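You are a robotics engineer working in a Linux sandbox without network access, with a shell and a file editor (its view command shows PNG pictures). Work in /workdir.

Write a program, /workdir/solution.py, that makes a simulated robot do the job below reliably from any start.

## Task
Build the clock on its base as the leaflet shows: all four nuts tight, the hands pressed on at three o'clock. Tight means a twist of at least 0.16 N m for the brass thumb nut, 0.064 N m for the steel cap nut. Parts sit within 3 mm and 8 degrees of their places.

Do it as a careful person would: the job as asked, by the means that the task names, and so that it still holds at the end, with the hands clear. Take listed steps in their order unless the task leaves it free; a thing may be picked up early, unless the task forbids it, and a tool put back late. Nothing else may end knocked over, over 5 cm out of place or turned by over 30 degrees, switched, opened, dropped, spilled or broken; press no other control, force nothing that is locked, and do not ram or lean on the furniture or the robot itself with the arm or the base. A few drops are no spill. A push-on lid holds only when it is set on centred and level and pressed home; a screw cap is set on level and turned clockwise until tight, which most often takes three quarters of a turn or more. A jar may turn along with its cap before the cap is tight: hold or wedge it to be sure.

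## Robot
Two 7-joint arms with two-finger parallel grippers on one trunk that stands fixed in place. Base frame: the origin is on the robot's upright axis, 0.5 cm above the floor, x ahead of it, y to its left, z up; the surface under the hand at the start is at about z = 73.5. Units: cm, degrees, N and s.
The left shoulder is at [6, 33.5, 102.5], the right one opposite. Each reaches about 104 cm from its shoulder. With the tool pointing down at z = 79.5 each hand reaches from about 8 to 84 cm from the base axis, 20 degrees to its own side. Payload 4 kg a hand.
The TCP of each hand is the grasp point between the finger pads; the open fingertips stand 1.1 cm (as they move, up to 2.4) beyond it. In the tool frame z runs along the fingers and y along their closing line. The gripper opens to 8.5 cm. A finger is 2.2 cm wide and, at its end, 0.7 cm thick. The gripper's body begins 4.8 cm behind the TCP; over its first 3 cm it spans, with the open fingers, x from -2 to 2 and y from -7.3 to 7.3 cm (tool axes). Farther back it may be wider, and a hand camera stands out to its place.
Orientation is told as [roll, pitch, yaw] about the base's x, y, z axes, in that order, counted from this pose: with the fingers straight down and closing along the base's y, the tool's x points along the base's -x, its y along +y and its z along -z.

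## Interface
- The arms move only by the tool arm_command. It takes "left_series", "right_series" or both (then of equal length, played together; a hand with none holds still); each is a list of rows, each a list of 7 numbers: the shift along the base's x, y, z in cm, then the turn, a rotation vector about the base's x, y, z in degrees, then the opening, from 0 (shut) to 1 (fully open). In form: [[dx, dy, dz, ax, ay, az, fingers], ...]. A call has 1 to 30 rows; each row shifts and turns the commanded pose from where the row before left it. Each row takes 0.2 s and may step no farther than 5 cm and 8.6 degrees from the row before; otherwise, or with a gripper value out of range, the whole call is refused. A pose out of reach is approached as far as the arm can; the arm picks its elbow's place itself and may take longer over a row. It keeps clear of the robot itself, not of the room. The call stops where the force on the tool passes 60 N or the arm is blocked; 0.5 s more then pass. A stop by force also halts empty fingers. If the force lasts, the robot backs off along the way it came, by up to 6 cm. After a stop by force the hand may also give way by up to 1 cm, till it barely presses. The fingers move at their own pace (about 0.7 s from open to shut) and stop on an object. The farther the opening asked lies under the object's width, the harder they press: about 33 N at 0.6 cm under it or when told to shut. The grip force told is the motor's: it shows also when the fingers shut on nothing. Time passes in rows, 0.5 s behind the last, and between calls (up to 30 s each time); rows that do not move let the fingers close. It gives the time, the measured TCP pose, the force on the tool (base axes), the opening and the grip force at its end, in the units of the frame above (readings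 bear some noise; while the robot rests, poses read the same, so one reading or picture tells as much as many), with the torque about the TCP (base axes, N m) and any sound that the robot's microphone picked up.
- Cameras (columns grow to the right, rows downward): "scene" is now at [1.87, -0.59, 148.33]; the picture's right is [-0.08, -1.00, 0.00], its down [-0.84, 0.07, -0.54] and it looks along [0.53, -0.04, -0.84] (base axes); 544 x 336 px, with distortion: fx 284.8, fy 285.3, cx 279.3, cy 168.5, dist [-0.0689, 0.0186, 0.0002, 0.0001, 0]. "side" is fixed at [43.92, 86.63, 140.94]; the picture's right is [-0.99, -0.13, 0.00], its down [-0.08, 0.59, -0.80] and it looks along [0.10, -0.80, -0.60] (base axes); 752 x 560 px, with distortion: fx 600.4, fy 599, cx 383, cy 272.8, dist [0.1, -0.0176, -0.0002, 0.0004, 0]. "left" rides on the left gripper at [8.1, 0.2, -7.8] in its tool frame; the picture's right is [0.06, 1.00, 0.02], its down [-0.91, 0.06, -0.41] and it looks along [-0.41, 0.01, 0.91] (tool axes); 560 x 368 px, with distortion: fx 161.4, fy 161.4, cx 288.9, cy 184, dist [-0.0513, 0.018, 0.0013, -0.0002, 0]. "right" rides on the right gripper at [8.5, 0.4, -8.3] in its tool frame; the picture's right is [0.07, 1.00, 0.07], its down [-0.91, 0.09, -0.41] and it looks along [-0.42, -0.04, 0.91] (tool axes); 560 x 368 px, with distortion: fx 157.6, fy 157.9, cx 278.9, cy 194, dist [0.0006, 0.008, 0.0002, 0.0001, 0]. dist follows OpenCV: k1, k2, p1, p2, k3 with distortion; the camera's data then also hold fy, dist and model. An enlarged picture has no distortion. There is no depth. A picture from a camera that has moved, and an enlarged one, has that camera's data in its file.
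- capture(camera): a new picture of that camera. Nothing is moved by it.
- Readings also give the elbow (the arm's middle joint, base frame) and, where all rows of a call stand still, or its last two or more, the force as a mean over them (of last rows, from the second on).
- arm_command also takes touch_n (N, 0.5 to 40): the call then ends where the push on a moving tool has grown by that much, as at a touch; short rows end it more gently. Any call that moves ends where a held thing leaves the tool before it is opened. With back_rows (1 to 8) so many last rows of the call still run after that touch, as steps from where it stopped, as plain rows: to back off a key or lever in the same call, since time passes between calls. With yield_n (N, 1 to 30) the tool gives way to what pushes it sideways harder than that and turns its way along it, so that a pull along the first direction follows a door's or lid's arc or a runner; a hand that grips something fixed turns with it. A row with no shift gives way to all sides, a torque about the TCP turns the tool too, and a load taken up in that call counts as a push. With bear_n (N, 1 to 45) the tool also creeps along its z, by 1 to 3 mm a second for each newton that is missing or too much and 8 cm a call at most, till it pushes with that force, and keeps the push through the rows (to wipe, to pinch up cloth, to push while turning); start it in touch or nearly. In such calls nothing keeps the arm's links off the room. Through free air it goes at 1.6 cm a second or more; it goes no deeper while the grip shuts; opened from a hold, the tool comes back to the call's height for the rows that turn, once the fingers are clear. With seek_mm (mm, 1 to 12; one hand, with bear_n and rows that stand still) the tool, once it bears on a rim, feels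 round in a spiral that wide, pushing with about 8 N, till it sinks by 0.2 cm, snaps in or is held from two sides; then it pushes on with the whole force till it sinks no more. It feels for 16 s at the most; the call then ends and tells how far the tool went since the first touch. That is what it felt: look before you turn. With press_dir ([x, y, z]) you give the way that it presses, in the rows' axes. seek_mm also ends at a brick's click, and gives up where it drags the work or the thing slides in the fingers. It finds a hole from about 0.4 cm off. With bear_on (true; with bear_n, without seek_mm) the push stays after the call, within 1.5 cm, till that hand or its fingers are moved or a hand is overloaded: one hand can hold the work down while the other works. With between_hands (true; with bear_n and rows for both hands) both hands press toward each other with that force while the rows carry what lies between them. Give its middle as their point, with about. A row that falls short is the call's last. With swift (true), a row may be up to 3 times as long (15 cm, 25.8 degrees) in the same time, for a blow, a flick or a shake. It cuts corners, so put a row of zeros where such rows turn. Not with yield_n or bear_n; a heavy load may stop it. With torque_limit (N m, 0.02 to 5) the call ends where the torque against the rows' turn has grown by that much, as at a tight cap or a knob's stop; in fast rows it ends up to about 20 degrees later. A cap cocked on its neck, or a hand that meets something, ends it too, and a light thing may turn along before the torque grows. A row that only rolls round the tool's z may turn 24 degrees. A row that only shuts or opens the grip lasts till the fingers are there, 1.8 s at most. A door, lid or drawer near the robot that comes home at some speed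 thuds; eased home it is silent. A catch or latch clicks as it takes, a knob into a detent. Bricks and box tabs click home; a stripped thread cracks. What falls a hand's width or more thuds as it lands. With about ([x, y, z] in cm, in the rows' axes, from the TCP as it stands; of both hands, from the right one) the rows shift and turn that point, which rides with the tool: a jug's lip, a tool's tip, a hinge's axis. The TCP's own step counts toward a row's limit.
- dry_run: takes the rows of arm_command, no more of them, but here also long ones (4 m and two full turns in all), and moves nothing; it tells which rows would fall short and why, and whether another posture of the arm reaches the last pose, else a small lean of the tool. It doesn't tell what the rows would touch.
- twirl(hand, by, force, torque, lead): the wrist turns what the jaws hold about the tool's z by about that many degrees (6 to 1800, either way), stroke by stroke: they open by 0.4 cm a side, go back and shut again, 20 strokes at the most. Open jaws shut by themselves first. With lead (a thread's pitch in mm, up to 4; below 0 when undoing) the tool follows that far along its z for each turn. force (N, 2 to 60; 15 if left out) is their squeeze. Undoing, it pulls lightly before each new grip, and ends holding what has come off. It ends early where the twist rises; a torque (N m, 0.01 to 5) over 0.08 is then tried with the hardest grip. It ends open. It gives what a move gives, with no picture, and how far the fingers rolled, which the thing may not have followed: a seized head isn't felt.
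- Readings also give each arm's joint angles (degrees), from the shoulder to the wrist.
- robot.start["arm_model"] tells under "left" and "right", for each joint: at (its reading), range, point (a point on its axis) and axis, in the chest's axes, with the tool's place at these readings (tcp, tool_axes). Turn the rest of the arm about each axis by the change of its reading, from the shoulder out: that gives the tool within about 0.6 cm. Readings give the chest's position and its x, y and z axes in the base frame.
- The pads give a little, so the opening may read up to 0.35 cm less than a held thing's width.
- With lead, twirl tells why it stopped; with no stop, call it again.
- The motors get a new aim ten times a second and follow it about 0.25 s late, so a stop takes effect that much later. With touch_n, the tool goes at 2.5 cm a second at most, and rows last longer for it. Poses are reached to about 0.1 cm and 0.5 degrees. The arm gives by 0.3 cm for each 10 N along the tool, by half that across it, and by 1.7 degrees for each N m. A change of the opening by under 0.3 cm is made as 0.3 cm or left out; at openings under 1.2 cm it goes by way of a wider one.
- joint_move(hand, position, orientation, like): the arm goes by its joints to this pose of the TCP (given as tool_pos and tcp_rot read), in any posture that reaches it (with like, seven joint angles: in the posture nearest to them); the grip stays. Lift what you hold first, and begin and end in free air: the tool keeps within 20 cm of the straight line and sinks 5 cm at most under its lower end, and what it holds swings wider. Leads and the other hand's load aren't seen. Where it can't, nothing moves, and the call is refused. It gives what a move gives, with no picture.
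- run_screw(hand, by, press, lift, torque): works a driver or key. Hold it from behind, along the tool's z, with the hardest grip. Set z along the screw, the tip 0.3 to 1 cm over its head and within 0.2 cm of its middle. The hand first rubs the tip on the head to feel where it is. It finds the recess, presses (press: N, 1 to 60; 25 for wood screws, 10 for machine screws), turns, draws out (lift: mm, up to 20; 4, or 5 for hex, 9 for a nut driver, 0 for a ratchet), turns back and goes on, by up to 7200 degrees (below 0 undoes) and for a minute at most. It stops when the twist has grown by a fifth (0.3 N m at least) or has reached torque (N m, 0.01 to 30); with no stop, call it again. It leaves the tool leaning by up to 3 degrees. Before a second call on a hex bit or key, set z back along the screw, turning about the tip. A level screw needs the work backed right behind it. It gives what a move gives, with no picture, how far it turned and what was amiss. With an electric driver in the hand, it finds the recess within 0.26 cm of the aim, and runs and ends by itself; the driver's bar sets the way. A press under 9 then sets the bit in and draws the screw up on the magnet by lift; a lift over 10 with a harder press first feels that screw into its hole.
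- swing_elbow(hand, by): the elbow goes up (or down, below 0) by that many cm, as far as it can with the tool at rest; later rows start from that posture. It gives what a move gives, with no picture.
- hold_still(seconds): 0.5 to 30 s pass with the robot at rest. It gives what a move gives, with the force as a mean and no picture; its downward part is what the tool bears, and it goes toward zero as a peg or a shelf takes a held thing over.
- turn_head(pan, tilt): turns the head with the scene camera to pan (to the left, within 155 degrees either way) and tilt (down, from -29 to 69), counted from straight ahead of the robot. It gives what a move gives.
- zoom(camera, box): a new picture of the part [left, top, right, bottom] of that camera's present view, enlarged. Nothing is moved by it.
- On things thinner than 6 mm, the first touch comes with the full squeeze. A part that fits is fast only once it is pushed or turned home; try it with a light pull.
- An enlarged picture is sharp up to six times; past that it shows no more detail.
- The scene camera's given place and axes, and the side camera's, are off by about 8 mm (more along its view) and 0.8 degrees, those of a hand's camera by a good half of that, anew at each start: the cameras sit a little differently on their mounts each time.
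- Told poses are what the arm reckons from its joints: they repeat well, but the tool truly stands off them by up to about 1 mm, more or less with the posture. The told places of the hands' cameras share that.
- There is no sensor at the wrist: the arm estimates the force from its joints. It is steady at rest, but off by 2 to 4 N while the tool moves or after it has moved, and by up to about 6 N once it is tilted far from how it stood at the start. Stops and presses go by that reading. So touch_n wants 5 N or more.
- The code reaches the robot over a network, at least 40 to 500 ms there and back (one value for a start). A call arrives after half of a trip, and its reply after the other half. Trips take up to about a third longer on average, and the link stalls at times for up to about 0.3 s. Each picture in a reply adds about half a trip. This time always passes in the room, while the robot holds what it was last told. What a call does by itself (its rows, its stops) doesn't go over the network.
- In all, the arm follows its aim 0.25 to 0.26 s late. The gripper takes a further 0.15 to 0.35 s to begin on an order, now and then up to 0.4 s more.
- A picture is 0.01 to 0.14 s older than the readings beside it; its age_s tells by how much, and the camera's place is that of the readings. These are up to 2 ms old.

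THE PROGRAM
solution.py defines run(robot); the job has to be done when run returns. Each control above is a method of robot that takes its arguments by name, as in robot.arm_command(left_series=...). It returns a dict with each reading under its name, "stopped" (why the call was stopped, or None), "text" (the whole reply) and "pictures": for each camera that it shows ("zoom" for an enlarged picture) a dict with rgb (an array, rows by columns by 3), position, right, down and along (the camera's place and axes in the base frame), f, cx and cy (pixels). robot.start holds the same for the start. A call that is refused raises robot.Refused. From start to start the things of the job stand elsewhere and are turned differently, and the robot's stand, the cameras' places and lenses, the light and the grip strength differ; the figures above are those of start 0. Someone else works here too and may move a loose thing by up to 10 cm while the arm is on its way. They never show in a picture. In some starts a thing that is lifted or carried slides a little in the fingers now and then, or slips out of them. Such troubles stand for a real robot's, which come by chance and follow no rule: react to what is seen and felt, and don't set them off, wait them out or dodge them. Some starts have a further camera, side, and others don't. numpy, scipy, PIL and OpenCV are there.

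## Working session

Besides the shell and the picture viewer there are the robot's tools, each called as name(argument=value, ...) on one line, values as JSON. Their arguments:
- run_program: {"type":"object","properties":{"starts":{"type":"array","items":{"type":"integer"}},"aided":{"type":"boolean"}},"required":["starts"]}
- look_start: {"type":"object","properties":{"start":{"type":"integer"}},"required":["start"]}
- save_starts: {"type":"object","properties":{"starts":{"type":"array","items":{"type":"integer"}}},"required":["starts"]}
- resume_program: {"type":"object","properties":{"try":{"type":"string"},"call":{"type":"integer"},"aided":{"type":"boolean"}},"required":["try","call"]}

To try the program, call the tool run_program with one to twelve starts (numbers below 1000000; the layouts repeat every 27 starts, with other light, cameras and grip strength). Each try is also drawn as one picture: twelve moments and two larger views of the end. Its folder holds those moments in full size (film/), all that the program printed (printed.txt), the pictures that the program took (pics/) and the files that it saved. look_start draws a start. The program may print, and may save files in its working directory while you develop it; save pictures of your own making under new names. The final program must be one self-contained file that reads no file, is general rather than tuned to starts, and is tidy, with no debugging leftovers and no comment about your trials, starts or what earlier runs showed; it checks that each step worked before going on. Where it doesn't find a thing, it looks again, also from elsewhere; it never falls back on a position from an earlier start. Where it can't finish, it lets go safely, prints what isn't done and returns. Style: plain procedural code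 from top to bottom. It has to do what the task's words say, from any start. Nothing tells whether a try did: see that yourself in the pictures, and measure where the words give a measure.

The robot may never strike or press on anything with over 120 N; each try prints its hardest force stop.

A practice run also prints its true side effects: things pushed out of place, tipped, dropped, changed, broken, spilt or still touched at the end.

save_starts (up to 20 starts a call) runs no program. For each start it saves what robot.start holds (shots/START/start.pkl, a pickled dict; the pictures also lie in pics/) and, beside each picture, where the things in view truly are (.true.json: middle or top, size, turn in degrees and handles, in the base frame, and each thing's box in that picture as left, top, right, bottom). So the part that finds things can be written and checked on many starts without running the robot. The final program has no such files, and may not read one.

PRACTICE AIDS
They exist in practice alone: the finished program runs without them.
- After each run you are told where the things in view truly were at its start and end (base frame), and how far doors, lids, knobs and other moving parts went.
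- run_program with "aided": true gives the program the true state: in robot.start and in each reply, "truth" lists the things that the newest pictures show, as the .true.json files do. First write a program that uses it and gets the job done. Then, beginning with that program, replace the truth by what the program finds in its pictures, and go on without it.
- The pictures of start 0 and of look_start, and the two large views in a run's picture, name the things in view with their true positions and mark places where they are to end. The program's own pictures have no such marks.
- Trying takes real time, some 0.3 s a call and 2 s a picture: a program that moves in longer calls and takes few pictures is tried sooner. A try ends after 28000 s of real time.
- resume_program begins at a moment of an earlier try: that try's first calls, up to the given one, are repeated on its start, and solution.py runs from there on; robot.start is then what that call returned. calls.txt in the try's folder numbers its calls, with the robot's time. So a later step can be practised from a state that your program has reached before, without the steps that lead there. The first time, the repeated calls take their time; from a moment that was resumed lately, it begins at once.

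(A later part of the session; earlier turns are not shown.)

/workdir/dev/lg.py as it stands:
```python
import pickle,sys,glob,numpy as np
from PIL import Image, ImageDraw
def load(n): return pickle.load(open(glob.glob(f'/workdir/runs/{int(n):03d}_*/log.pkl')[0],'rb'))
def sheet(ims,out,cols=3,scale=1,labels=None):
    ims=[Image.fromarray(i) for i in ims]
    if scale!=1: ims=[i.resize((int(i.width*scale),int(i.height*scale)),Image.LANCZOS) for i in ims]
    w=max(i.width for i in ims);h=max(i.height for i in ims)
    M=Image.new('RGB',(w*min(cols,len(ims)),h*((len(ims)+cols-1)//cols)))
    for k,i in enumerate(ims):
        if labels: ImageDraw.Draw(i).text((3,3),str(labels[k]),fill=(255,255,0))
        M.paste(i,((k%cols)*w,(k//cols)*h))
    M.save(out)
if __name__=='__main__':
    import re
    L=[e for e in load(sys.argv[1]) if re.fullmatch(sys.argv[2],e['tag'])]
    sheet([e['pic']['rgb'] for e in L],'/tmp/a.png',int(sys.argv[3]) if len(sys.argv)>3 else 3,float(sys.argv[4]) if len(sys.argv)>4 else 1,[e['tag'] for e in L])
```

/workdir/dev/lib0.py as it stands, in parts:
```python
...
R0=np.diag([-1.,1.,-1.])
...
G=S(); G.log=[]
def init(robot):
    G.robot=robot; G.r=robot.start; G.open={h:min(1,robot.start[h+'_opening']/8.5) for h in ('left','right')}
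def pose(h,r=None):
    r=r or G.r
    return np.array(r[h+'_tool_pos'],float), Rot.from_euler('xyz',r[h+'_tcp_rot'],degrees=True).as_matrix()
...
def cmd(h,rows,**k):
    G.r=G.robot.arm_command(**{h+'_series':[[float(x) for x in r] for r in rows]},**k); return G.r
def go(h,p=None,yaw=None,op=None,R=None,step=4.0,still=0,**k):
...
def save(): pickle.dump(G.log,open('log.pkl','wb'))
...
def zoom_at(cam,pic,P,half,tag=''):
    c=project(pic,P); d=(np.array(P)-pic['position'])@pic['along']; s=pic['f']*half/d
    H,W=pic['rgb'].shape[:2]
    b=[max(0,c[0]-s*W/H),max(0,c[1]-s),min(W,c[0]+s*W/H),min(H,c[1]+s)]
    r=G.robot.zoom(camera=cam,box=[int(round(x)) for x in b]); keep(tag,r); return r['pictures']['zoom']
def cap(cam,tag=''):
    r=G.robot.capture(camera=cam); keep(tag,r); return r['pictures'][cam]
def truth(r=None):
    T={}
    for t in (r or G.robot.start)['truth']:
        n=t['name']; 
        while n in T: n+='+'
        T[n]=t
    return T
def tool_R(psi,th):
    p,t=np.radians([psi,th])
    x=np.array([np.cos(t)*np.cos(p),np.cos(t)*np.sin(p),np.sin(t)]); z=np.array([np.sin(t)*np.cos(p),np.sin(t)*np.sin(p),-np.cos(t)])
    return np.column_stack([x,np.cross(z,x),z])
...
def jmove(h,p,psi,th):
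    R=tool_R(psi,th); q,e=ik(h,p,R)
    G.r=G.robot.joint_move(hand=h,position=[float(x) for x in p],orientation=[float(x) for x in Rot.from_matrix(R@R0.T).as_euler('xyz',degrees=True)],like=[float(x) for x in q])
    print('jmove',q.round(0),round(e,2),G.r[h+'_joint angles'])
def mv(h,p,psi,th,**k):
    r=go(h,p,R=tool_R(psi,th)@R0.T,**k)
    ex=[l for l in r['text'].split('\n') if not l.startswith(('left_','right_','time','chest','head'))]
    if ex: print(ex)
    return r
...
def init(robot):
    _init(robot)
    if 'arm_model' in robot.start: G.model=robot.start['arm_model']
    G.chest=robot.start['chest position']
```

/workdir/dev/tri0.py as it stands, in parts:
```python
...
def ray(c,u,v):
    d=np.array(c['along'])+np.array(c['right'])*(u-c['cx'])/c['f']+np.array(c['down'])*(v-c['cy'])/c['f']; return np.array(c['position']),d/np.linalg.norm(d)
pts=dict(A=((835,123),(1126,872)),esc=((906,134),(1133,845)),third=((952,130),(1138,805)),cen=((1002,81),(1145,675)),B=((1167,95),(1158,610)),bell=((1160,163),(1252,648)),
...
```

```bash
cd /workdir; cat > dev/vis0.py <<'E'
import numpy as np, cv2
from scipy.optimize import least_squares
def rodr(v): return cv2.Rodrigues(np.asarray(v,float))[0]
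def view_of(pic,corr=None):
    A=np.column_stack([pic['right'],pic['down'],pic['along']]); U,_,V=np.linalg.svd(A)
    img=cv2.GaussianBlur(np.sqrt(pic['rgb'].astype(np.float32)+4),(0,0),1.0)
    v=dict(rgb=pic['rgb'],told=(np.array(pic['position'],float),U@V),f=pic['f'],fy=pic.get('fy',pic['f']),cx=pic['cx'],cy=pic['cy'],dist=pic.get('dist'),
           gx=cv2.Sobel(img,cv2.CV_32F,1,0)/8,gy=cv2.Sobel(img,cv2.CV_32F,0,1)/8)
    return mounted(v,np.zeros(6) if corr is None else corr)
def mounted(v,c):
    o,A=v['told']; return dict(v,o=o+A@c[:3],A=A@rodr(c[3:]))
def proj(v,P):
    Q=(np.asarray(P,float)-v['o'])@v['A']; z=np.maximum(Q[...,2],0.1); x,y=Q[...,0]/z,Q[...,1]/z
    if v['dist'] is not None:
        k1,k2,p1,p2,k3=v['dist']; r2=x*x+y*y; k=1+k1*r2+k2*r2*r2+k3*r2**3
        x,y=x*k+2*p1*x*y+p2*(r2+2*x*x), y*k+p1*(r2+2*y*y)+2*p2*x*y
    return np.stack([v['f']*x+v['cx'],v['fy']*y+v['cy']],-1)
def ray(v,uv):
    x=(np.asarray(uv,float)-[v['cx'],v['cy']])/[v['f'],v['fy']]
    if v['dist'] is not None:
        x=cv2.undistortPointsIter(x.reshape(-1,1,2),np.eye(3),np.asarray(v['dist'],float),None,None,(3,40,1e-8)).reshape(x.shape)
    d=np.concatenate([x,np.ones(x.shape[:-1]+(1,))],-1)@v['A'].T
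    return d/np.linalg.norm(d,axis=-1,keepdims=True)
def hit(v,uv,z):
    d=ray(v,uv); return v['o']+d*((z-v['o'][2])/d[...,2:])
def samp(img,uv):
    m=np.asarray(uv,np.float32); sh=m.shape[:-1]
    out=cv2.remap(img,m.reshape(-1,sh[-1],2),None,cv2.INTER_LINEAR)
    return out.reshape(sh+img.shape[2:])
def circle(r,z,n=32,c=(0,0),a0=0,a1=360):
    a=np.radians(a0+(np.arange(n)+.5)*(a1-a0)/n)
    return np.column_stack([c[0]+r*np.cos(a),c[1]+r*np.sin(a),0*a+z,-np.sin(a),np.cos(a),0*a])
def line(a,b,n):
    a,b=np.array(a,float),np.array(b,float); t=(np.arange(n)[:,None]+.5)/n
    return np.hstack([a+(b-a)*t,np.tile((b-a)/np.linalg.norm(b-a),(n,1))])
def poly(pts,z,step,closed=True):
    pts=[(*p,z) for p in pts]; pr=zip(pts,pts[1:]+(pts[:1] if closed else []))
    return np.vstack([line(a,b,max(1,int(round(np.linalg.norm(np.subtract(a,b))/step)))) for a,b in pr])
def placed(E,p,R):
    return np.hstack([E[:,:3]@R.T+p,E[:,3:]@R.T])
def yawm(a): return rodr([0,0,np.radians(a)])
def outline(v,E):
    uv=proj(v,E[:,:3]); t=proj(v,E[:,:3]+0.01*E[:,3:])-uv
    t/=np.linalg.norm(t,axis=1,keepdims=True)+1e-12
    return uv,np.column_stack([t[:,1],-t[:,0]])
def strength(v,uv,n):
    gx,gy=samp(v['gx'],uv),samp(v['gy'],uv); n=n.astype(np.float32)
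    a=np.linalg.norm(gx*n[...,:1]+gy*n[...,1:],axis=-1); b=np.linalg.norm(gx*n[...,1:]-gy*n[...,:1],axis=-1)
    return np.maximum(a-b,0)
def shift_search(v,E,rad,step=1.0,k=0.15):
    uv,n=outline(v,E); g=np.arange(-rad,rad+.01,step); D=np.stack(np.meshgrid(g,g),-1).reshape(-1,1,2)
    D=D[np.linalg.norm(D[:,0],axis=1)<=rad]
    s=strength(v,uv+D,n); s=(s/(s+k)).mean(1); i=s.argmax()
    return D[i,0],s[i]
def snap(v,E,sig):
    uv,n=outline(v,E); t=np.arange(-int(6*sig+2),int(6*sig+2)+1)*0.5
    s=strength(v,uv[:,None]+t[None,:,None]*n[:,None],n[:,None])
    m=s[:,1:-1]; pk=(m>=s[:,:-2])&(m>s[:,2:])
    q=pk*m/(m+.15)*np.exp(-.5*(t[1:-1]/sig)**2); i=q.argmax(1); r=np.arange(len(uv))
    a,b,c=s[r,i],s[r,i+1],s[r,i+2]
    d=t[i+1]+0.25*np.clip((c-a)/np.maximum(2*b-a-c,1e-6),-1,1)
    return uv+d[:,None]*n,n,q[r,i]
def fit(fn,x0,prior,sigs=(3,2,1.5,1.2)):
    """fn(x)-> list of (view, edges)"""
    x=np.array(x0,float)
    for sg in sigs:
        S=[snap(v,E,sg) for v,E in fn(x)]
        def res(y): return np.concatenate([((proj(v,E[:,:3])-t)*n).sum(1) for (v,E),(t,n,w) in zip(fn(y),S)])
        w0=np.concatenate([s[2] for s in S]); r=res(x)
        J=np.column_stack([(res(x+1e-4*e)-r)/1e-4 for e in np.eye(len(x))]); d=np.zeros(len(x)); P=np.diag(1/np.square(prior)*np.ones(len(x)))
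        for _ in range(4):
            w=w0/(1+((r+J@d)/(0.6*sg))**2)
            d=np.linalg.solve(J.T@(J*w[:,None])+P,-J.T@(w*r)+P@(x0-x))
        x=x+d
    return x,[snap(v,E,1.2)[2].mean() for v,E in fn(x)]
def draw(v,Es,sc=1,box=None):
    im=cv2.resize(v['rgb'],None,fx=sc,fy=sc,interpolation=cv2.INTER_CUBIC)
    for E in Es:
        for u in (proj(v,E[:,:3])+.5)*sc-.5:
            x,y=int(round(u[0])),int(round(u[1]))
            if 0<=x<im.shape[1] and 0<=y<im.shape[0]: im[y,x]=(255,0,255)
    return im
def crop(v,Es,c,half,size=200):
    sc=size/2/half; M=np.array([[sc,0,size/2-sc*c[0]],[0,sc,size/2-sc*c[1]]])
    im=cv2.warpAffine(v['rgb'],M,(size,size),flags=cv2.INTER_CUBIC)
    for E in Es:
        for u in proj(v,E[:,:3])*sc+M[:,2]:
            x,y=int(round(u[0])),int(round(u[1]))
            if 0<=x<size and 0<=y<size: im[y,x]=(255,0,255)
    return im
E
cat > dev/ba0.py <<'E'
import sys; sys.path.insert(0,'dev')
from vis0 import *; from lg import *
np.set_printoptions(precision=3,suppress=True,linewidth=150)
L=[e for e in load(4) if e['tag'].startswith('base')]
full=[view_of(e['pic']) for e in L if 'z' not in e['tag']]
def plate(a,b,z): return poly([(a,b),(-a,b),(-a,-b),(a,-b)],z,0.4)
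def fn(x): 
    E=placed(plate(x[10],x[11],0),x[6:9],yawm(x[9])); return [(mounted(v,x[:6]),E) for v in full]
x0=np.r_[np.zeros(6),52.3,-4.9,75.7,92,13.3,7.55]
x,q=fit(fn,x0,[.5,.5,.5,.01,.01,.01,1,1,1,3,.3,.3],(4,4,3,3,2,2,1.5,1,1)); print(x,np.round(q,2))
PINS=dict(A=(11.7,0,9.5),anchor=(9.8,0,7.6),esc=(6.85,0,7.6),third=(3.6,0,7.6),cen=(0,0,12.55),barrel=(-4.2,0,5.3),B=(-11.7,0,9.5),bell=(-10.4,5,8.3),d1=(3.25,5.63,8.95),d2=(-3.25,5.63,8.95),d3=(-3.25,-5.63,8.95),d4=(3.25,-5.63,8.95))
ims=[];lab=[];obs=[]
def pin_edges(v,P,r1,r2,h):
    a=np.degrees(np.arctan2(*(P-v['o'])[1::-1]))
    s=np.array([-np.sin(np.radians(a)),np.cos(np.radians(a)),0])*r2
    E=np.vstack([circle(r1,0,24),circle(r2,-h,16,a0=a-90,a1=a+90),line(s-[0,0,h],s-[0,0,.6],6),line(-s-[0,0,h],-s-[0,0,.6],6)])
    return placed(E,P,np.eye(3))
for e in L:
    if 'z' not in e['tag']: continue
    v=view_of(e['pic'],x[:6])
    for k,p in PINS.items():
        P=yawm(x[9])@p+[x[6],x[7],x[8]-2.2]; u=proj(v,P)
        if not(25<u[0]<535 and 25<u[1]<343): continue
        g=(.21,.3,.09) if k in('A','B','bell','cen') else (.17,.3,.2) if k[0]=='d' else (.18,.25,.08)
        E=pin_edges(v,P,*g); d,s=shift_search(v,E,14)
        P2=hit(v,u+d,P[2]); obs.append((k,e['tag'],v,P2,g,s))
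        ims.append(crop(v,[pin_edges(v,P2,*g)],u+d,30,120)); lab.append(f"{k} {e['tag'][4:]} {s:.2f} {np.linalg.norm(d):.0f}")
o=np.argsort(lab); sheet([ims[i] for i in o],'/tmp/a.png',14,1,[lab[i] for i in o])
import pickle; pickle.dump((x,obs),open('/tmp/obs.pkl','wb'))
E
python3 dev/ba0.py
```

```text
Traceback (most recent call last):
  File "/workdir/dev/ba0.py", line 10, in <module>
    x,q=fit(fn,x0,[.5,.5,.5,.01,.01,.01,1,1,1,3,.3,.3],(4,4,3,3,2,2,1.5,1,1)); print(x,np.round(q,2))
        ~~~^^^^^^^^^^^^^^^^^^^^^^^^^^^^^^^^^^^^^^^^^^^^^^^^^^^^^^^^^^^^^^^^^^
  File "/workdir/dev/vis0.py", line 70, in fit
    J=np.column_stack([(res(x+1e-4*e)-r)/1e-4 for e in np.eye(len(x))]); d=np.zeros(len(x)); P=np.diag(1/np.square(prior)*np.ones(len(x)))
                        ~~~^^^^^^^^^^
  File "/workdir/dev/vis0.py", line 68, in res
    def res(y): return np.concatenate([((proj(v,E[:,:3])-t)*n).sum(1) for (v,E),(t,n,w) in zip(fn(y),S)])
                                         ~~~~~~~~~~~~~~~^~
ValueError: operands could not be broadcast together with shapes (210,2) (208,2) 
```

View /tmp/a.png

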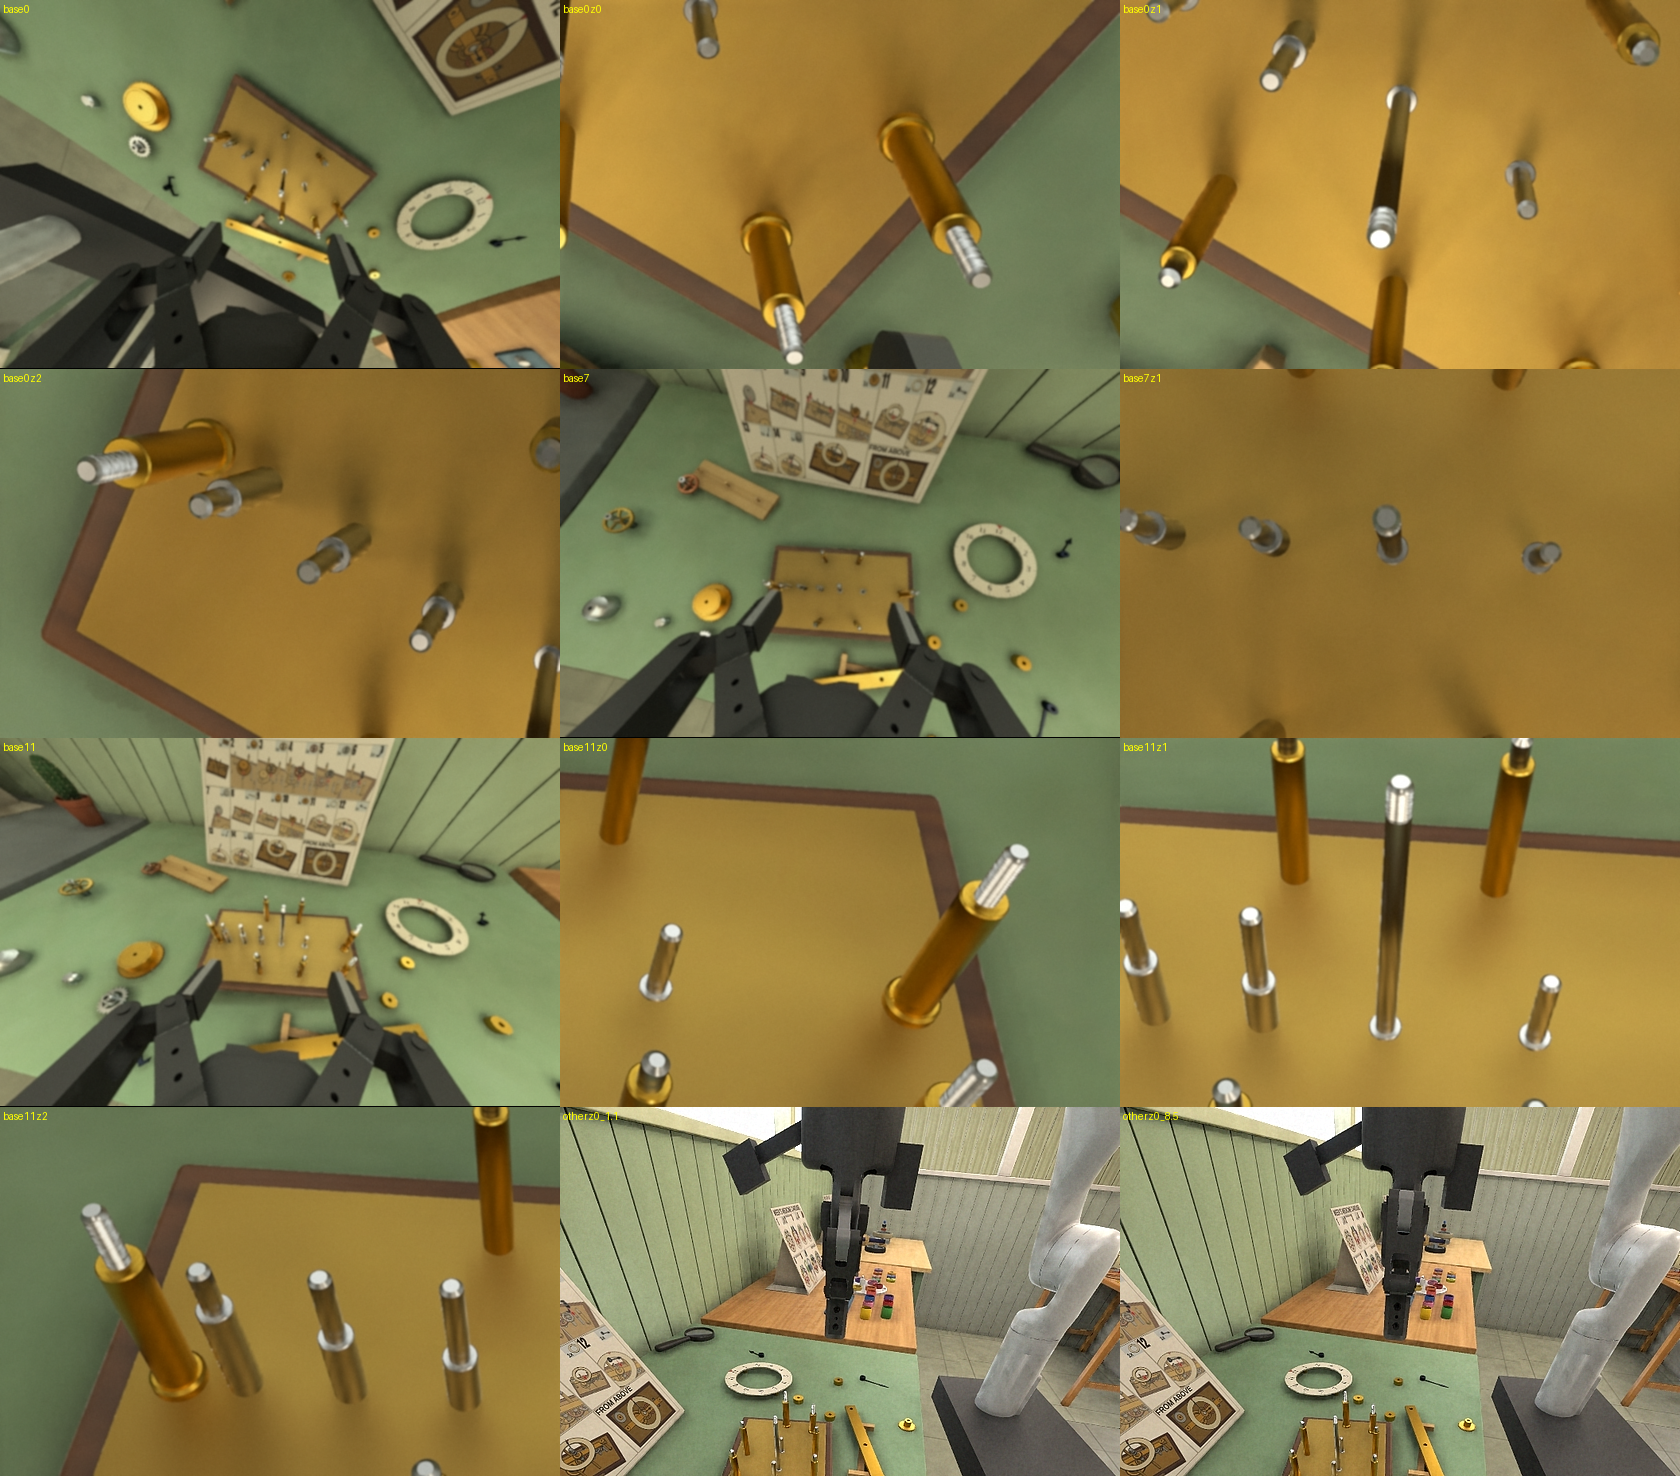

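```bash
cd /workdir; sed -i 's/^def plate(a,b,z): .*/def plate(a,b,z): return poly([(13,7.5),(-13,7.5),(-13,-7.5),(13,-7.5)],z,0.4)*[a\/13,b\/7.5,1,1,1,1]/' dev/ba0.py; rm /tmp/a.png; python3 dev/ba0.py
```

```text
[ 0.326  0.557 -0.505 -0.    -0.003 -0.001 52.225 -4.885 75.797 91.871 13.321  7.523] [0.77 0.77 0.76 0.78 0.77 0.77 0.76 0.64 0.74 0.73 0.63 0.66]
```

View /tmp/a.png

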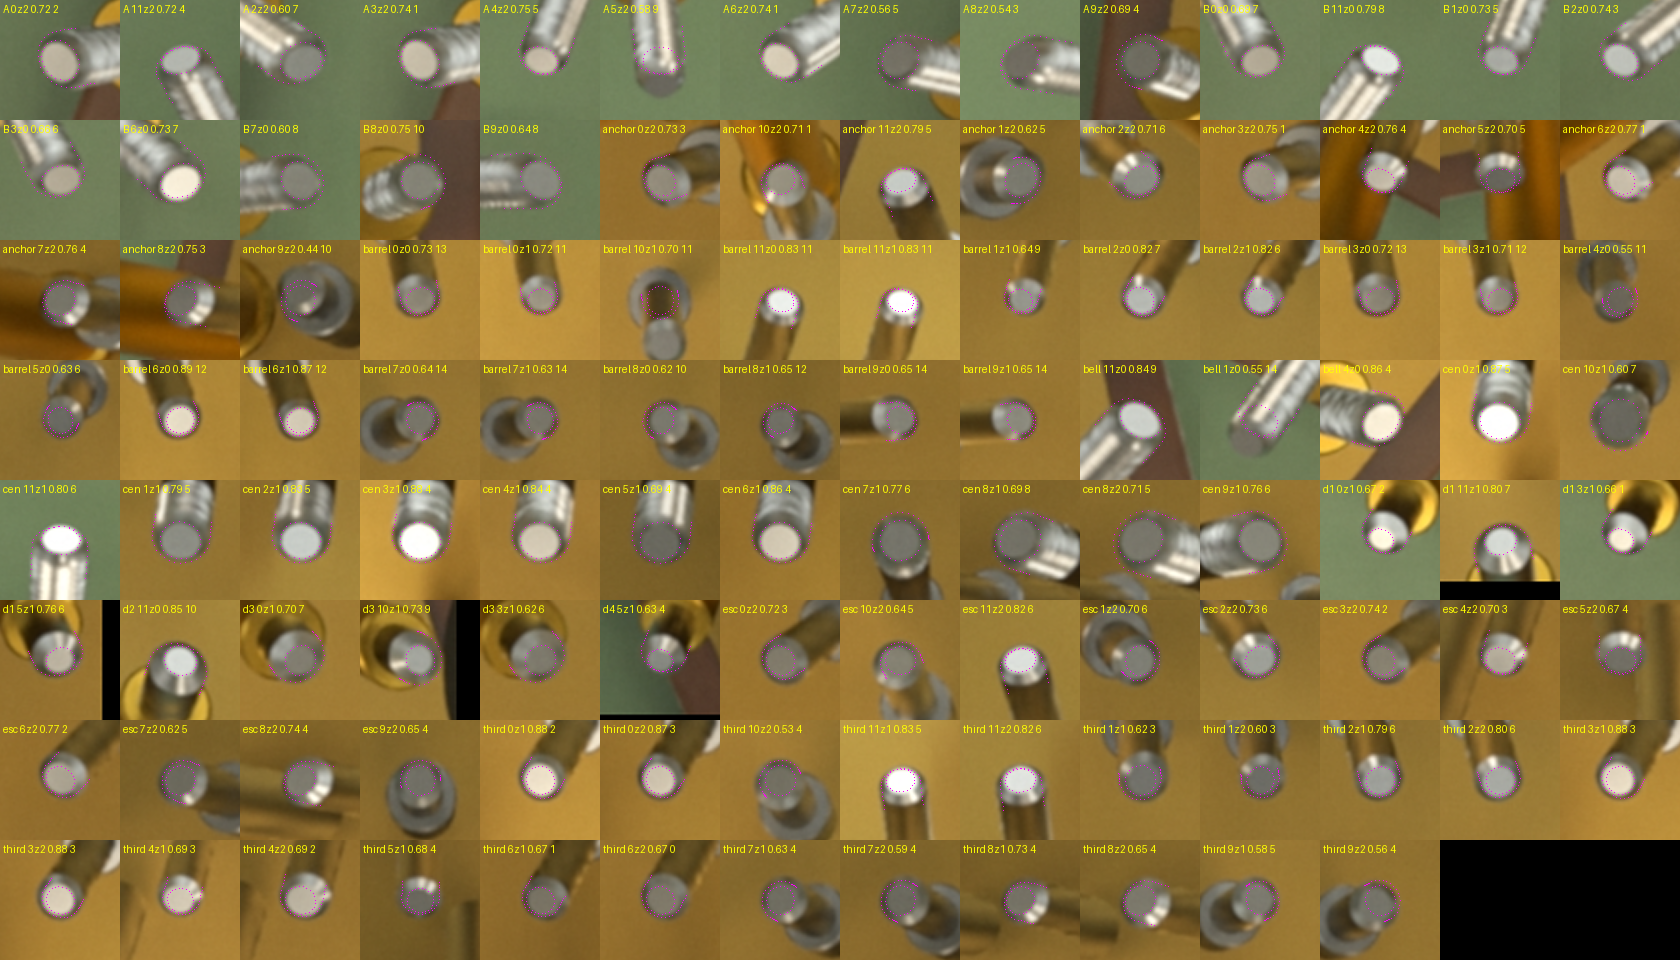

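```bash
cd /workdir; cat > dev/ba1.py <<'E'
import sys; sys.path.insert(0,'dev')
from vis0 import *; from lg import *
np.set_printoptions(precision=3,suppress=True,linewidth=150)
x,obs=pickle.load(open('/tmp/obs.pkl','rb'))
def pin_edges(v,P,r1,r2,h):
    a=np.degrees(np.arctan2(*(P-v['o'])[1::-1]))
    s=np.array([-np.sin(np.radians(a)),np.cos(np.radians(a)),0])*r2
    E=np.vstack([circle(r1,0,24),circle(r2,-h,16,a0=a-90,a1=a+90),line(s-[0,0,h],s-[0,0,.6],6),line(-s-[0,0,h],-s-[0,0,.6],6)])
    return placed(E,P,np.eye(3))
names=sorted({o[0] for o in obs}); O=[]; sh={}
for k,tag,v,P,g,s in obs:
    y,q=fit(lambda y:[(v,pin_edges(v,P+[y[0],y[1],0],*y[2:]))],np.r_[0,0,g],[.1,.1,.02,.02,.01],(1.5,1.2,1))
    sh.setdefault(k,[]).append(y[2:]); O.append((names.index(k),int(tag[4:].split('z')[0]),v,proj(v,P+[y[0],y[1],0]),P))
for k in names: print(k,np.median(sh[k],0))
P0=np.array([np.median([o[4] for o in O if o[0]==i],0) for i in range(len(names))])
def res(y):
    P=y[6:42].reshape(-1,3); D=y[42:].reshape(-1,3)
    return np.concatenate([proj(mounted(v,y[:6]),P[i]+D[j])-u for i,j,v,u,_ in O]+[D.ravel()*10,(P-P0).ravel()*.5])
s=least_squares(res,np.r_[x[:6],P0.ravel(),np.zeros(36)],loss='cauchy',f_scale=1.5,x_scale='jac')
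print(s.x[:6],np.median(abs(s.fun[:2*len(O)]))); P=s.x[6:42].reshape(-1,3); print(s.x[42:].reshape(-1,3))
c=P[names.index('cen')]; d=P[0]-P[1]; yaw=np.degrees(np.arctan2(d[1],d[0])); print(c,yaw)
for k,p in zip(names,P): print(k,yawm(-yaw)@(p-c)+[0,0,12.55])
pickle.dump((s.x,c,yaw),open('/tmp/ba1.pkl','wb'))
E
python3 dev/ba1.py
cat > dev/e3.py <<'E'
def run(robot):
    init(robot); T=truth()
    b=np.array(T['clock base']['centre'])
    jmove('right',[45,-35,104],20,0)
    jmove('left',[45,35,104],0,0)
    for h in ('left','right'):
        sg=1 if h=='left' else -1
        for k,(dx,dy,z,psi,th) in enumerate([(0,0,95,-30,0),(0,0,91,-130,0),(0,0,91,70,0),(-8,0,92,-30,20)]):
            mv(h,[b[0]+dx,b[1]+dy,z],psi*sg,th,still=1)
            p=cap(h,f'{h}base{k}'); zoom_at(h,p,b,11,f'{h}basez{k}')
        mv(h,[45,35*sg,95],0,0)
        for n,t in T.items():
            c=np.array(t['centre'])
            if n=='clock base' or c[1]*sg<0: continue
            az=np.degrees(np.arctan2(c[1]-33.5*sg,c[0]-6)); big=max(t['size'])>10
            mv(h,[c[0],c[1],92],az,0)
            for k,(dpsi,off,dz) in enumerate([(-90,0,4),(0,-7,4),(90,0,4)]):
                psi=az+dpsi
                mv(h,[c[0]+off*np.cos(np.radians(psi)),c[1]+off*np.sin(np.radians(psi)),t['foot_top_z'][1]+dz+(8 if big else 0)+(6 if np.linalg.norm(c[:2]-b[:2])<25 else 0)],psi,0,still=1)
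                p=cap(h,f'{n}{k}'); zoom_at(h,p,c,max(2.3,max(t['size'])*.6),f'{n}z{k}')
            mv(h,[c[0],c[1],92],az,0)
        mv(h,[40,33*sg,95],0,0)
        for op in (8.5,5,2.3,1.1,0):
            go(h,op=op,still=4); pp,R=pose(h)
            p=cap(h,f'{h}fing{op}'); zoom_at(h,p,pp+[0,0,-1],2.5 if op<5 else 4.5,f'{h}fingz{op}')
        mv(h,[45,35*sg,104],0,0,op=8.5)
    mv('left',[45,25,100],-90,70,still=2)
    for psi in (0,90):
      for op in (0,2.3,5,8.5):
        mv('right',[45,-5,100],psi,0,op=op,still=4)
        p=cap('left',f'other{psi}_{op}'); zoom_at('left',p,np.array([45,-5,106]),12,f'otherz{psi}_{op}')
    save()
E
cat dev/lib0.py dev/e3.py | sed "s/    if ex: print(ex)/    if ex and 'reach' in str(ex): print(ex)/" > solution.py
```

```text
A [0.204 0.303 0.091]
B [0.199 0.29  0.092]
anchor [0.192 0.248 0.08 ]
barrel [0.179 0.252 0.08 ]
bell [0.205 0.283 0.091]
cen [0.203 0.3   0.091]
d1 [0.16  0.302 0.2  ]
d2 [0.162 0.305 0.197]
d3 [0.157 0.31  0.2  ]
d4 [0.162 0.294 0.201]
esc [0.186 0.242 0.08 ]
third [0.186 0.246 0.08 ]
[ 0.202  0.498 -0.416 -0.    -0.002 -0.001] 0.32586799237282094
[[ 0.005  0.018  0.021]
 [ 0.001 -0.025 -0.024]
 [-0.014  0.007 -0.01 ]
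 [ 0.005  0.013  0.   ]
 [ 0.012  0.018  0.037]
 [-0.002  0.004 -0.009]
 [ 0.011  0.022  0.007]
 [-0.017 -0.015 -0.019]
 [ 0.019 -0.025  0.018]
 [-0.022 -0.023 -0.035]
 [ 0.     0.016 -0.002]
 [ 0.003 -0.009  0.012]]
[52.242 -4.88  86.084] 91.93675265284496
A [11.765  0.003  9.493]
B [-11.774   0.003   9.51 ]
anchor [ 9.881 -0.008  7.522]
barrel [-4.443  0.011  5.321]
bell [-10.467   4.994   8.197]
cen [ 0.    0.   12.55]
d1 [3.301 5.682 8.908]
d2 [-3.276  5.743  9.023]
d3 [-3.294 -5.678  8.917]
d4 [ 3.255 -5.659  8.996]
esc [ 6.907 -0.018  7.488]
third [ 3.643 -0.004  7.514]
```

run_program(starts=[0], aided=true)

```text
start 0: the program ran to its end; ended at 414 s after 252 calls; force stops 0; side effects: none; picture: runs/005_start0/film.png
truly, at the start (base frame, cm): clock base middle [52.3, -4.9, 79.8], turned 92.0 degrees; spring barrel middle [47.5, 21.1, 74.5], turned -146.0 degrees; centre wheel middle [62.6, 44.2, 75.5], turned 162.0 degrees; copper third wheel middle [74.1, 34.2, 74.9], turned 156.0 degrees; steel escape wheel middle [40.1, 20.3, 74.7], turned 160.0 degrees; black anchor middle [35.0, 13.1, 74.3], turned 121.0 degrees; brass bridge middle [37.7, -13.6, 75.0], turned 102.0 degrees; clock bell middle [44.5, 42.0, 74.6], turned -99.0 degrees; small hour wheel middle [28.2, -22.8, 74.3], turned -80.0 degrees; dial ring middle [61.9, -35.7, 74.3], turned -105.0 degrees; brass thumb nut middle [44.5, -23.4, 74.1], turned -113.0 degrees; brass thumb nut middle [51.8, -28.8, 74.1], turned -22.0 degrees; brass thumb nut middle [43.0, -38.5, 74.1], turned -46.0 degrees; short hour hand middle [66.0, -51.1, 74.0], turned -35.0 degrees; long minute hand middle [33.9, -40.2, 74.0], turned 64.0 degrees; steel cap nut middle [42.8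, 29.6, 74.2], turned 51.0 degrees
truly, at the end (base frame, cm): clock base middle [52.3, -4.9, 79.8], turned 92.0 degrees; spring barrel middle [47.5, 21.1, 74.5], turned -146.0 degrees; centre wheel middle [62.6, 44.2, 75.5], turned 162.0 degrees; copper third wheel middle [74.1, 34.2, 74.9], turned 156.0 degrees; steel escape wheel middle [40.1, 20.3, 74.7], turned 160.0 degrees; black anchor middle [35.0, 13.1, 74.3], turned 121.0 degrees; brass bridge middle [37.7, -13.6, 75.0], turned 102.0 degrees; clock bell middle [44.5, 42.0, 74.6], turned -99.0 degrees; small hour wheel middle [28.2, -22.8, 74.3], turned -80.0 degrees; dial ring middle [61.9, -35.7, 74.3], turned -105.0 degrees; brass thumb nut middle [44.5, -23.4, 74.1], turned -113.0 degrees; brass thumb nut middle [51.8, -28.8, 74.1], turned -22.0 degrees; brass thumb nut middle [43.0, -38.5, 74.1], turned -46.0 degrees; short hour hand middle [66.0, -51.1, 74.0], turned -35.0 degrees; long minute hand middle [33.9, -40.2, 74.0], turned 64.0 degrees; steel cap nut middle [42.8, 29.6, 74.2], turned 51.0 degrees
0 degrees)', "left joints allow a turn about the tool's z of: [0.0, -350.0]"]
['left hand out of reach, approached as far as the arm can: row 1 (row 1: joint 7 at its end (1 is at the shoulder); short by 0.5 cm and 8.0 degrees)', "left joints allow a turn about the tool's z of: [0.0, -350.0]"]
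['left hand out of reach, approached as far as the arm can: row 1 (row 1: joint 7 at its end (1 is at the shoulder); short by 2.8 cm and 7.0 degrees)', "left joints allow a turn about the tool's z of: [0.0, -350.0]"]
['left hand out of reach, approached as far as the arm can: row 1 (row 1: joint 7 at its end (1 is at the shoulder); short by 1.6 cm and 8.0 degrees)', "left joints allow a turn about the tool's z of: [0.0, -350.0]"]
['right hand out of reach, approached as far as the arm can: row 17 (row 17: joint 6, 7 at its end (1 is at the shoulder); short by 0.0 cm and 3.0 degrees)', "right joints allow a turn about the tool's z of: [350.0, 0.0]"]
['right hand out of reach, approached as far as the arm can: row 1 (row 1: joint 6, 7 at its end (1 is at the shoulder); short by 0.4 cm and 8.0 degrees)', "right joints allow a turn about the tool's z of: [350.0, 0.0]"]
['right hand out of reach, approached as far as the arm can: row 1 (row 1: joint 6, 7 at its end (1 is at the shoulder); short by 2.2 cm and 8.0 degrees)', "right joints allow a turn about the tool's z of: [350.0, 0.0]"]
['right hand out of reach, approached as far as the arm can: row 1 (row 1: joint 6, 7 at its end (1 is at the shoulder); short by 0.8 cm and 8.0 degrees)', "right joints allow a turn about the tool's z of: [350.0, 0.0]"]
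['right hand out of reach, approached as far as the arm can: row 1 (row 1: joint 6, 7 at its end (1 is at the shoulder); short by 1.7 cm and 5.0 degrees)', "right joints allow a turn about the tool's z of: [350.0, 0.0]"]
['right hand out of reach, approached as far as the arm can: row 1 (row 1: joint 6, 7 at its end (1 is at the shoulder); short by 1.2 cm and 7.0 degrees)', "right joints allow a turn about the tool's z of: [350.0, 0.0]"]
['right hand out of reach, approached as far as the arm can: row 5 (row 5: joint 4 at its end (1 is at the shoulder); short by 0.5 cm and 4.0 degrees)', "right joints allow a turn about the tool's z of: [60.0, -330.0]"]
['right hand out of reach, approached as far as the arm can: row 12 (row 12: joint 4 at its end (1 is at the shoulder); short by 0.5 cm and 4.0 degrees)', "right joints allow a turn about the tool's z of: [100.0, -280.0]"]
```

```bash
cd /workdir; cat >> dev/lib0.py <<'E'
def angles(h):
    p,Rm=pose(h); R=Rm@R0; sg=1 if h=='left' else -1
    psi=np.degrees(np.arctan2(R[0,1],-R[1,1])); th=np.degrees(np.arctan2(R[2,0],-R[2,2]))
    az=np.degrees(np.arctan2(p[1]-33.5*sg,p[0]-6))
    return p,R,az+(psi-az+180)%360-180,th
def mv(h,p=None,psi=None,th=None,op=None,still=0,step=4.,**k):
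    p0,R,psi0,th0=angles(h)
    p=p0 if p is None else np.array(p,float); psi=psi0 if psi is None else psi; th=th0 if th is None else th
    if op is not None: G.open[h]=op/8.5
    n=int(max(1,np.ceil(np.linalg.norm(p-p0)/step),np.ceil(np.hypot(psi-psi0,th-th0)/7.5))); rows=[]
    for i in range(1,n+1):
        Rn=tool_R(psi0+(psi-psi0)*i/n,th0+(th-th0)*i/n)
        rows.append([*((p-p0)/n),*Rot.from_matrix(Rn@R.T).as_rotvec(degrees=True),G.open[h]]); R=Rn
    rows+=[[0]*6+[G.open[h]]]*still
    for i in range(0,len(rows),30):
        r=cmd(h,rows[i:i+30],**k); extra(r)
    return r
def extra(r):
    ex=[l for l in r['text'].split('\n') if not l.startswith(('left_','right_','time','chest','head')) and 'joints allow' not in l]
    if ex: print(ex)
E
cat dev/lib0.py dev/e3.py > solution.py
```

```text
(no output)
```

run_program(starts=[27], aided=true)

```text
start 27: the program ran to its end; ended at 404 s after 252 calls; force stops 0; side effects: none; picture: runs/006_start27/film.png
truly, at the start (base frame, cm): clock base middle [52.3, -4.9, 79.6], turned 92.0 degrees; spring barrel middle [47.5, 21.1, 74.3], turned -146.0 degrees; centre wheel middle [62.6, 44.2, 75.3], turned 162.0 degrees; copper third wheel middle [74.1, 34.2, 74.6], turned 156.0 degrees; steel escape wheel middle [40.1, 20.3, 74.5], turned 160.0 degrees; black anchor middle [35.0, 13.1, 74.0], turned 121.0 degrees; brass bridge middle [37.7, -13.6, 74.7], turned 102.0 degrees; clock bell middle [44.5, 42.0, 74.3], turned -99.0 degrees; small hour wheel middle [28.2, -22.8, 74.1], turned -80.0 degrees; dial ring middle [61.9, -35.7, 74.0], turned -105.0 degrees; brass thumb nut middle [44.5, -23.4, 73.8], turned -113.0 degrees; brass thumb nut middle [51.8, -28.8, 73.8], turned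 -22.0 degrees; brass thumb nut middle [43.0, -38.5, 73.8], turned -46.0 degrees; short hour hand middle [66.0, -51.1, 73.7], turned -35.0 degrees; long minute hand middle [33.9, -40.2, 73.7], turned 64.0 degrees; steel cap nut middle [42.8, 29.6, 74.0], turned 51.0 degrees
truly, at the end (base frame, cm): clock base middle [52.3, -4.9, 79.6], turned 92.0 degrees; spring barrel middle [47.5, 21.1, 74.3], turned -146.0 degrees; centre wheel middle [62.6, 44.2, 75.3], turned 162.0 degrees; copper third wheel middle [74.1, 34.2, 74.6], turned 156.0 degrees; steel escape wheel middle [40.1, 20.3, 74.5], turned 160.0 degrees; black anchor middle [35.0, 13.1, 74.0], turned 121.0 degrees; brass bridge middle [37.7, -13.6, 74.7], turned 102.0 degrees; clock bell middle [44.5, 42.0, 74.3], turned -99.0 degrees; small hour wheel middle [28.2, -22.8, 74.1], turned -80.0 degrees; dial ring middle [61.9, -35.7, 74.0], turned -105.0 degrees; brass thumb nut middle [44.5, -23.4, 73.8], turned -113.0 degrees; brass thumb nut middle [51.8, -28.8, 73.8], turned -22.0 degrees; brass thumb nut middle [43.0, -38.5, 73.8], turned -46.0 degrees; short hour hand middle [66.0, -51.1, 73.7], turned -35.0 degrees; long minute hand middle [33.9, -40.2, 73.7], turned 64.0 degrees; steel cap nut middle [42.8, 29.6, 74.0], turned 51.0 degrees
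jmove [-50.  25. -68.  92.  23.  79.  -1.] 0.0 [-48.2, 23.5, -64.6, 92.5, 21.6, 77.8, 1.0]
jmove [-43.  20. -55.  93.  17.  76. -14.] 0.0 [-40.6, 18.4, -50.5, 92.7, 14.7, 75.6, -11.8]
['right hand out of reach, approached as far as the arm can: row 5 (row 5: joint 4 at its end (1 is at the shoulder); short by 0.4 cm and 3.0 degrees)']
['right hand out of reach, approached as far as the arm can: row 12 (row 12: joint 4 at its end (1 is at the shoulder); short by 0.5 cm and 4.0 degrees)']
```

```bash
cd /workdir; python3 dev/lg.py 6 '(spring|centre|copper|steel|black|clock|small|dial|short|long|brass bridge|brass thumb nutz).*z?[01]' 1 >/dev/null; python3 dev/lg.py 6 '((spring|centre|copper|steel|black|clock|small|dial|short|long|brass bridge).*z0|brass thumb nutz0|dial ringz1|black anchorz1|shor.*z1)' 3
```

```text
(no output)
```

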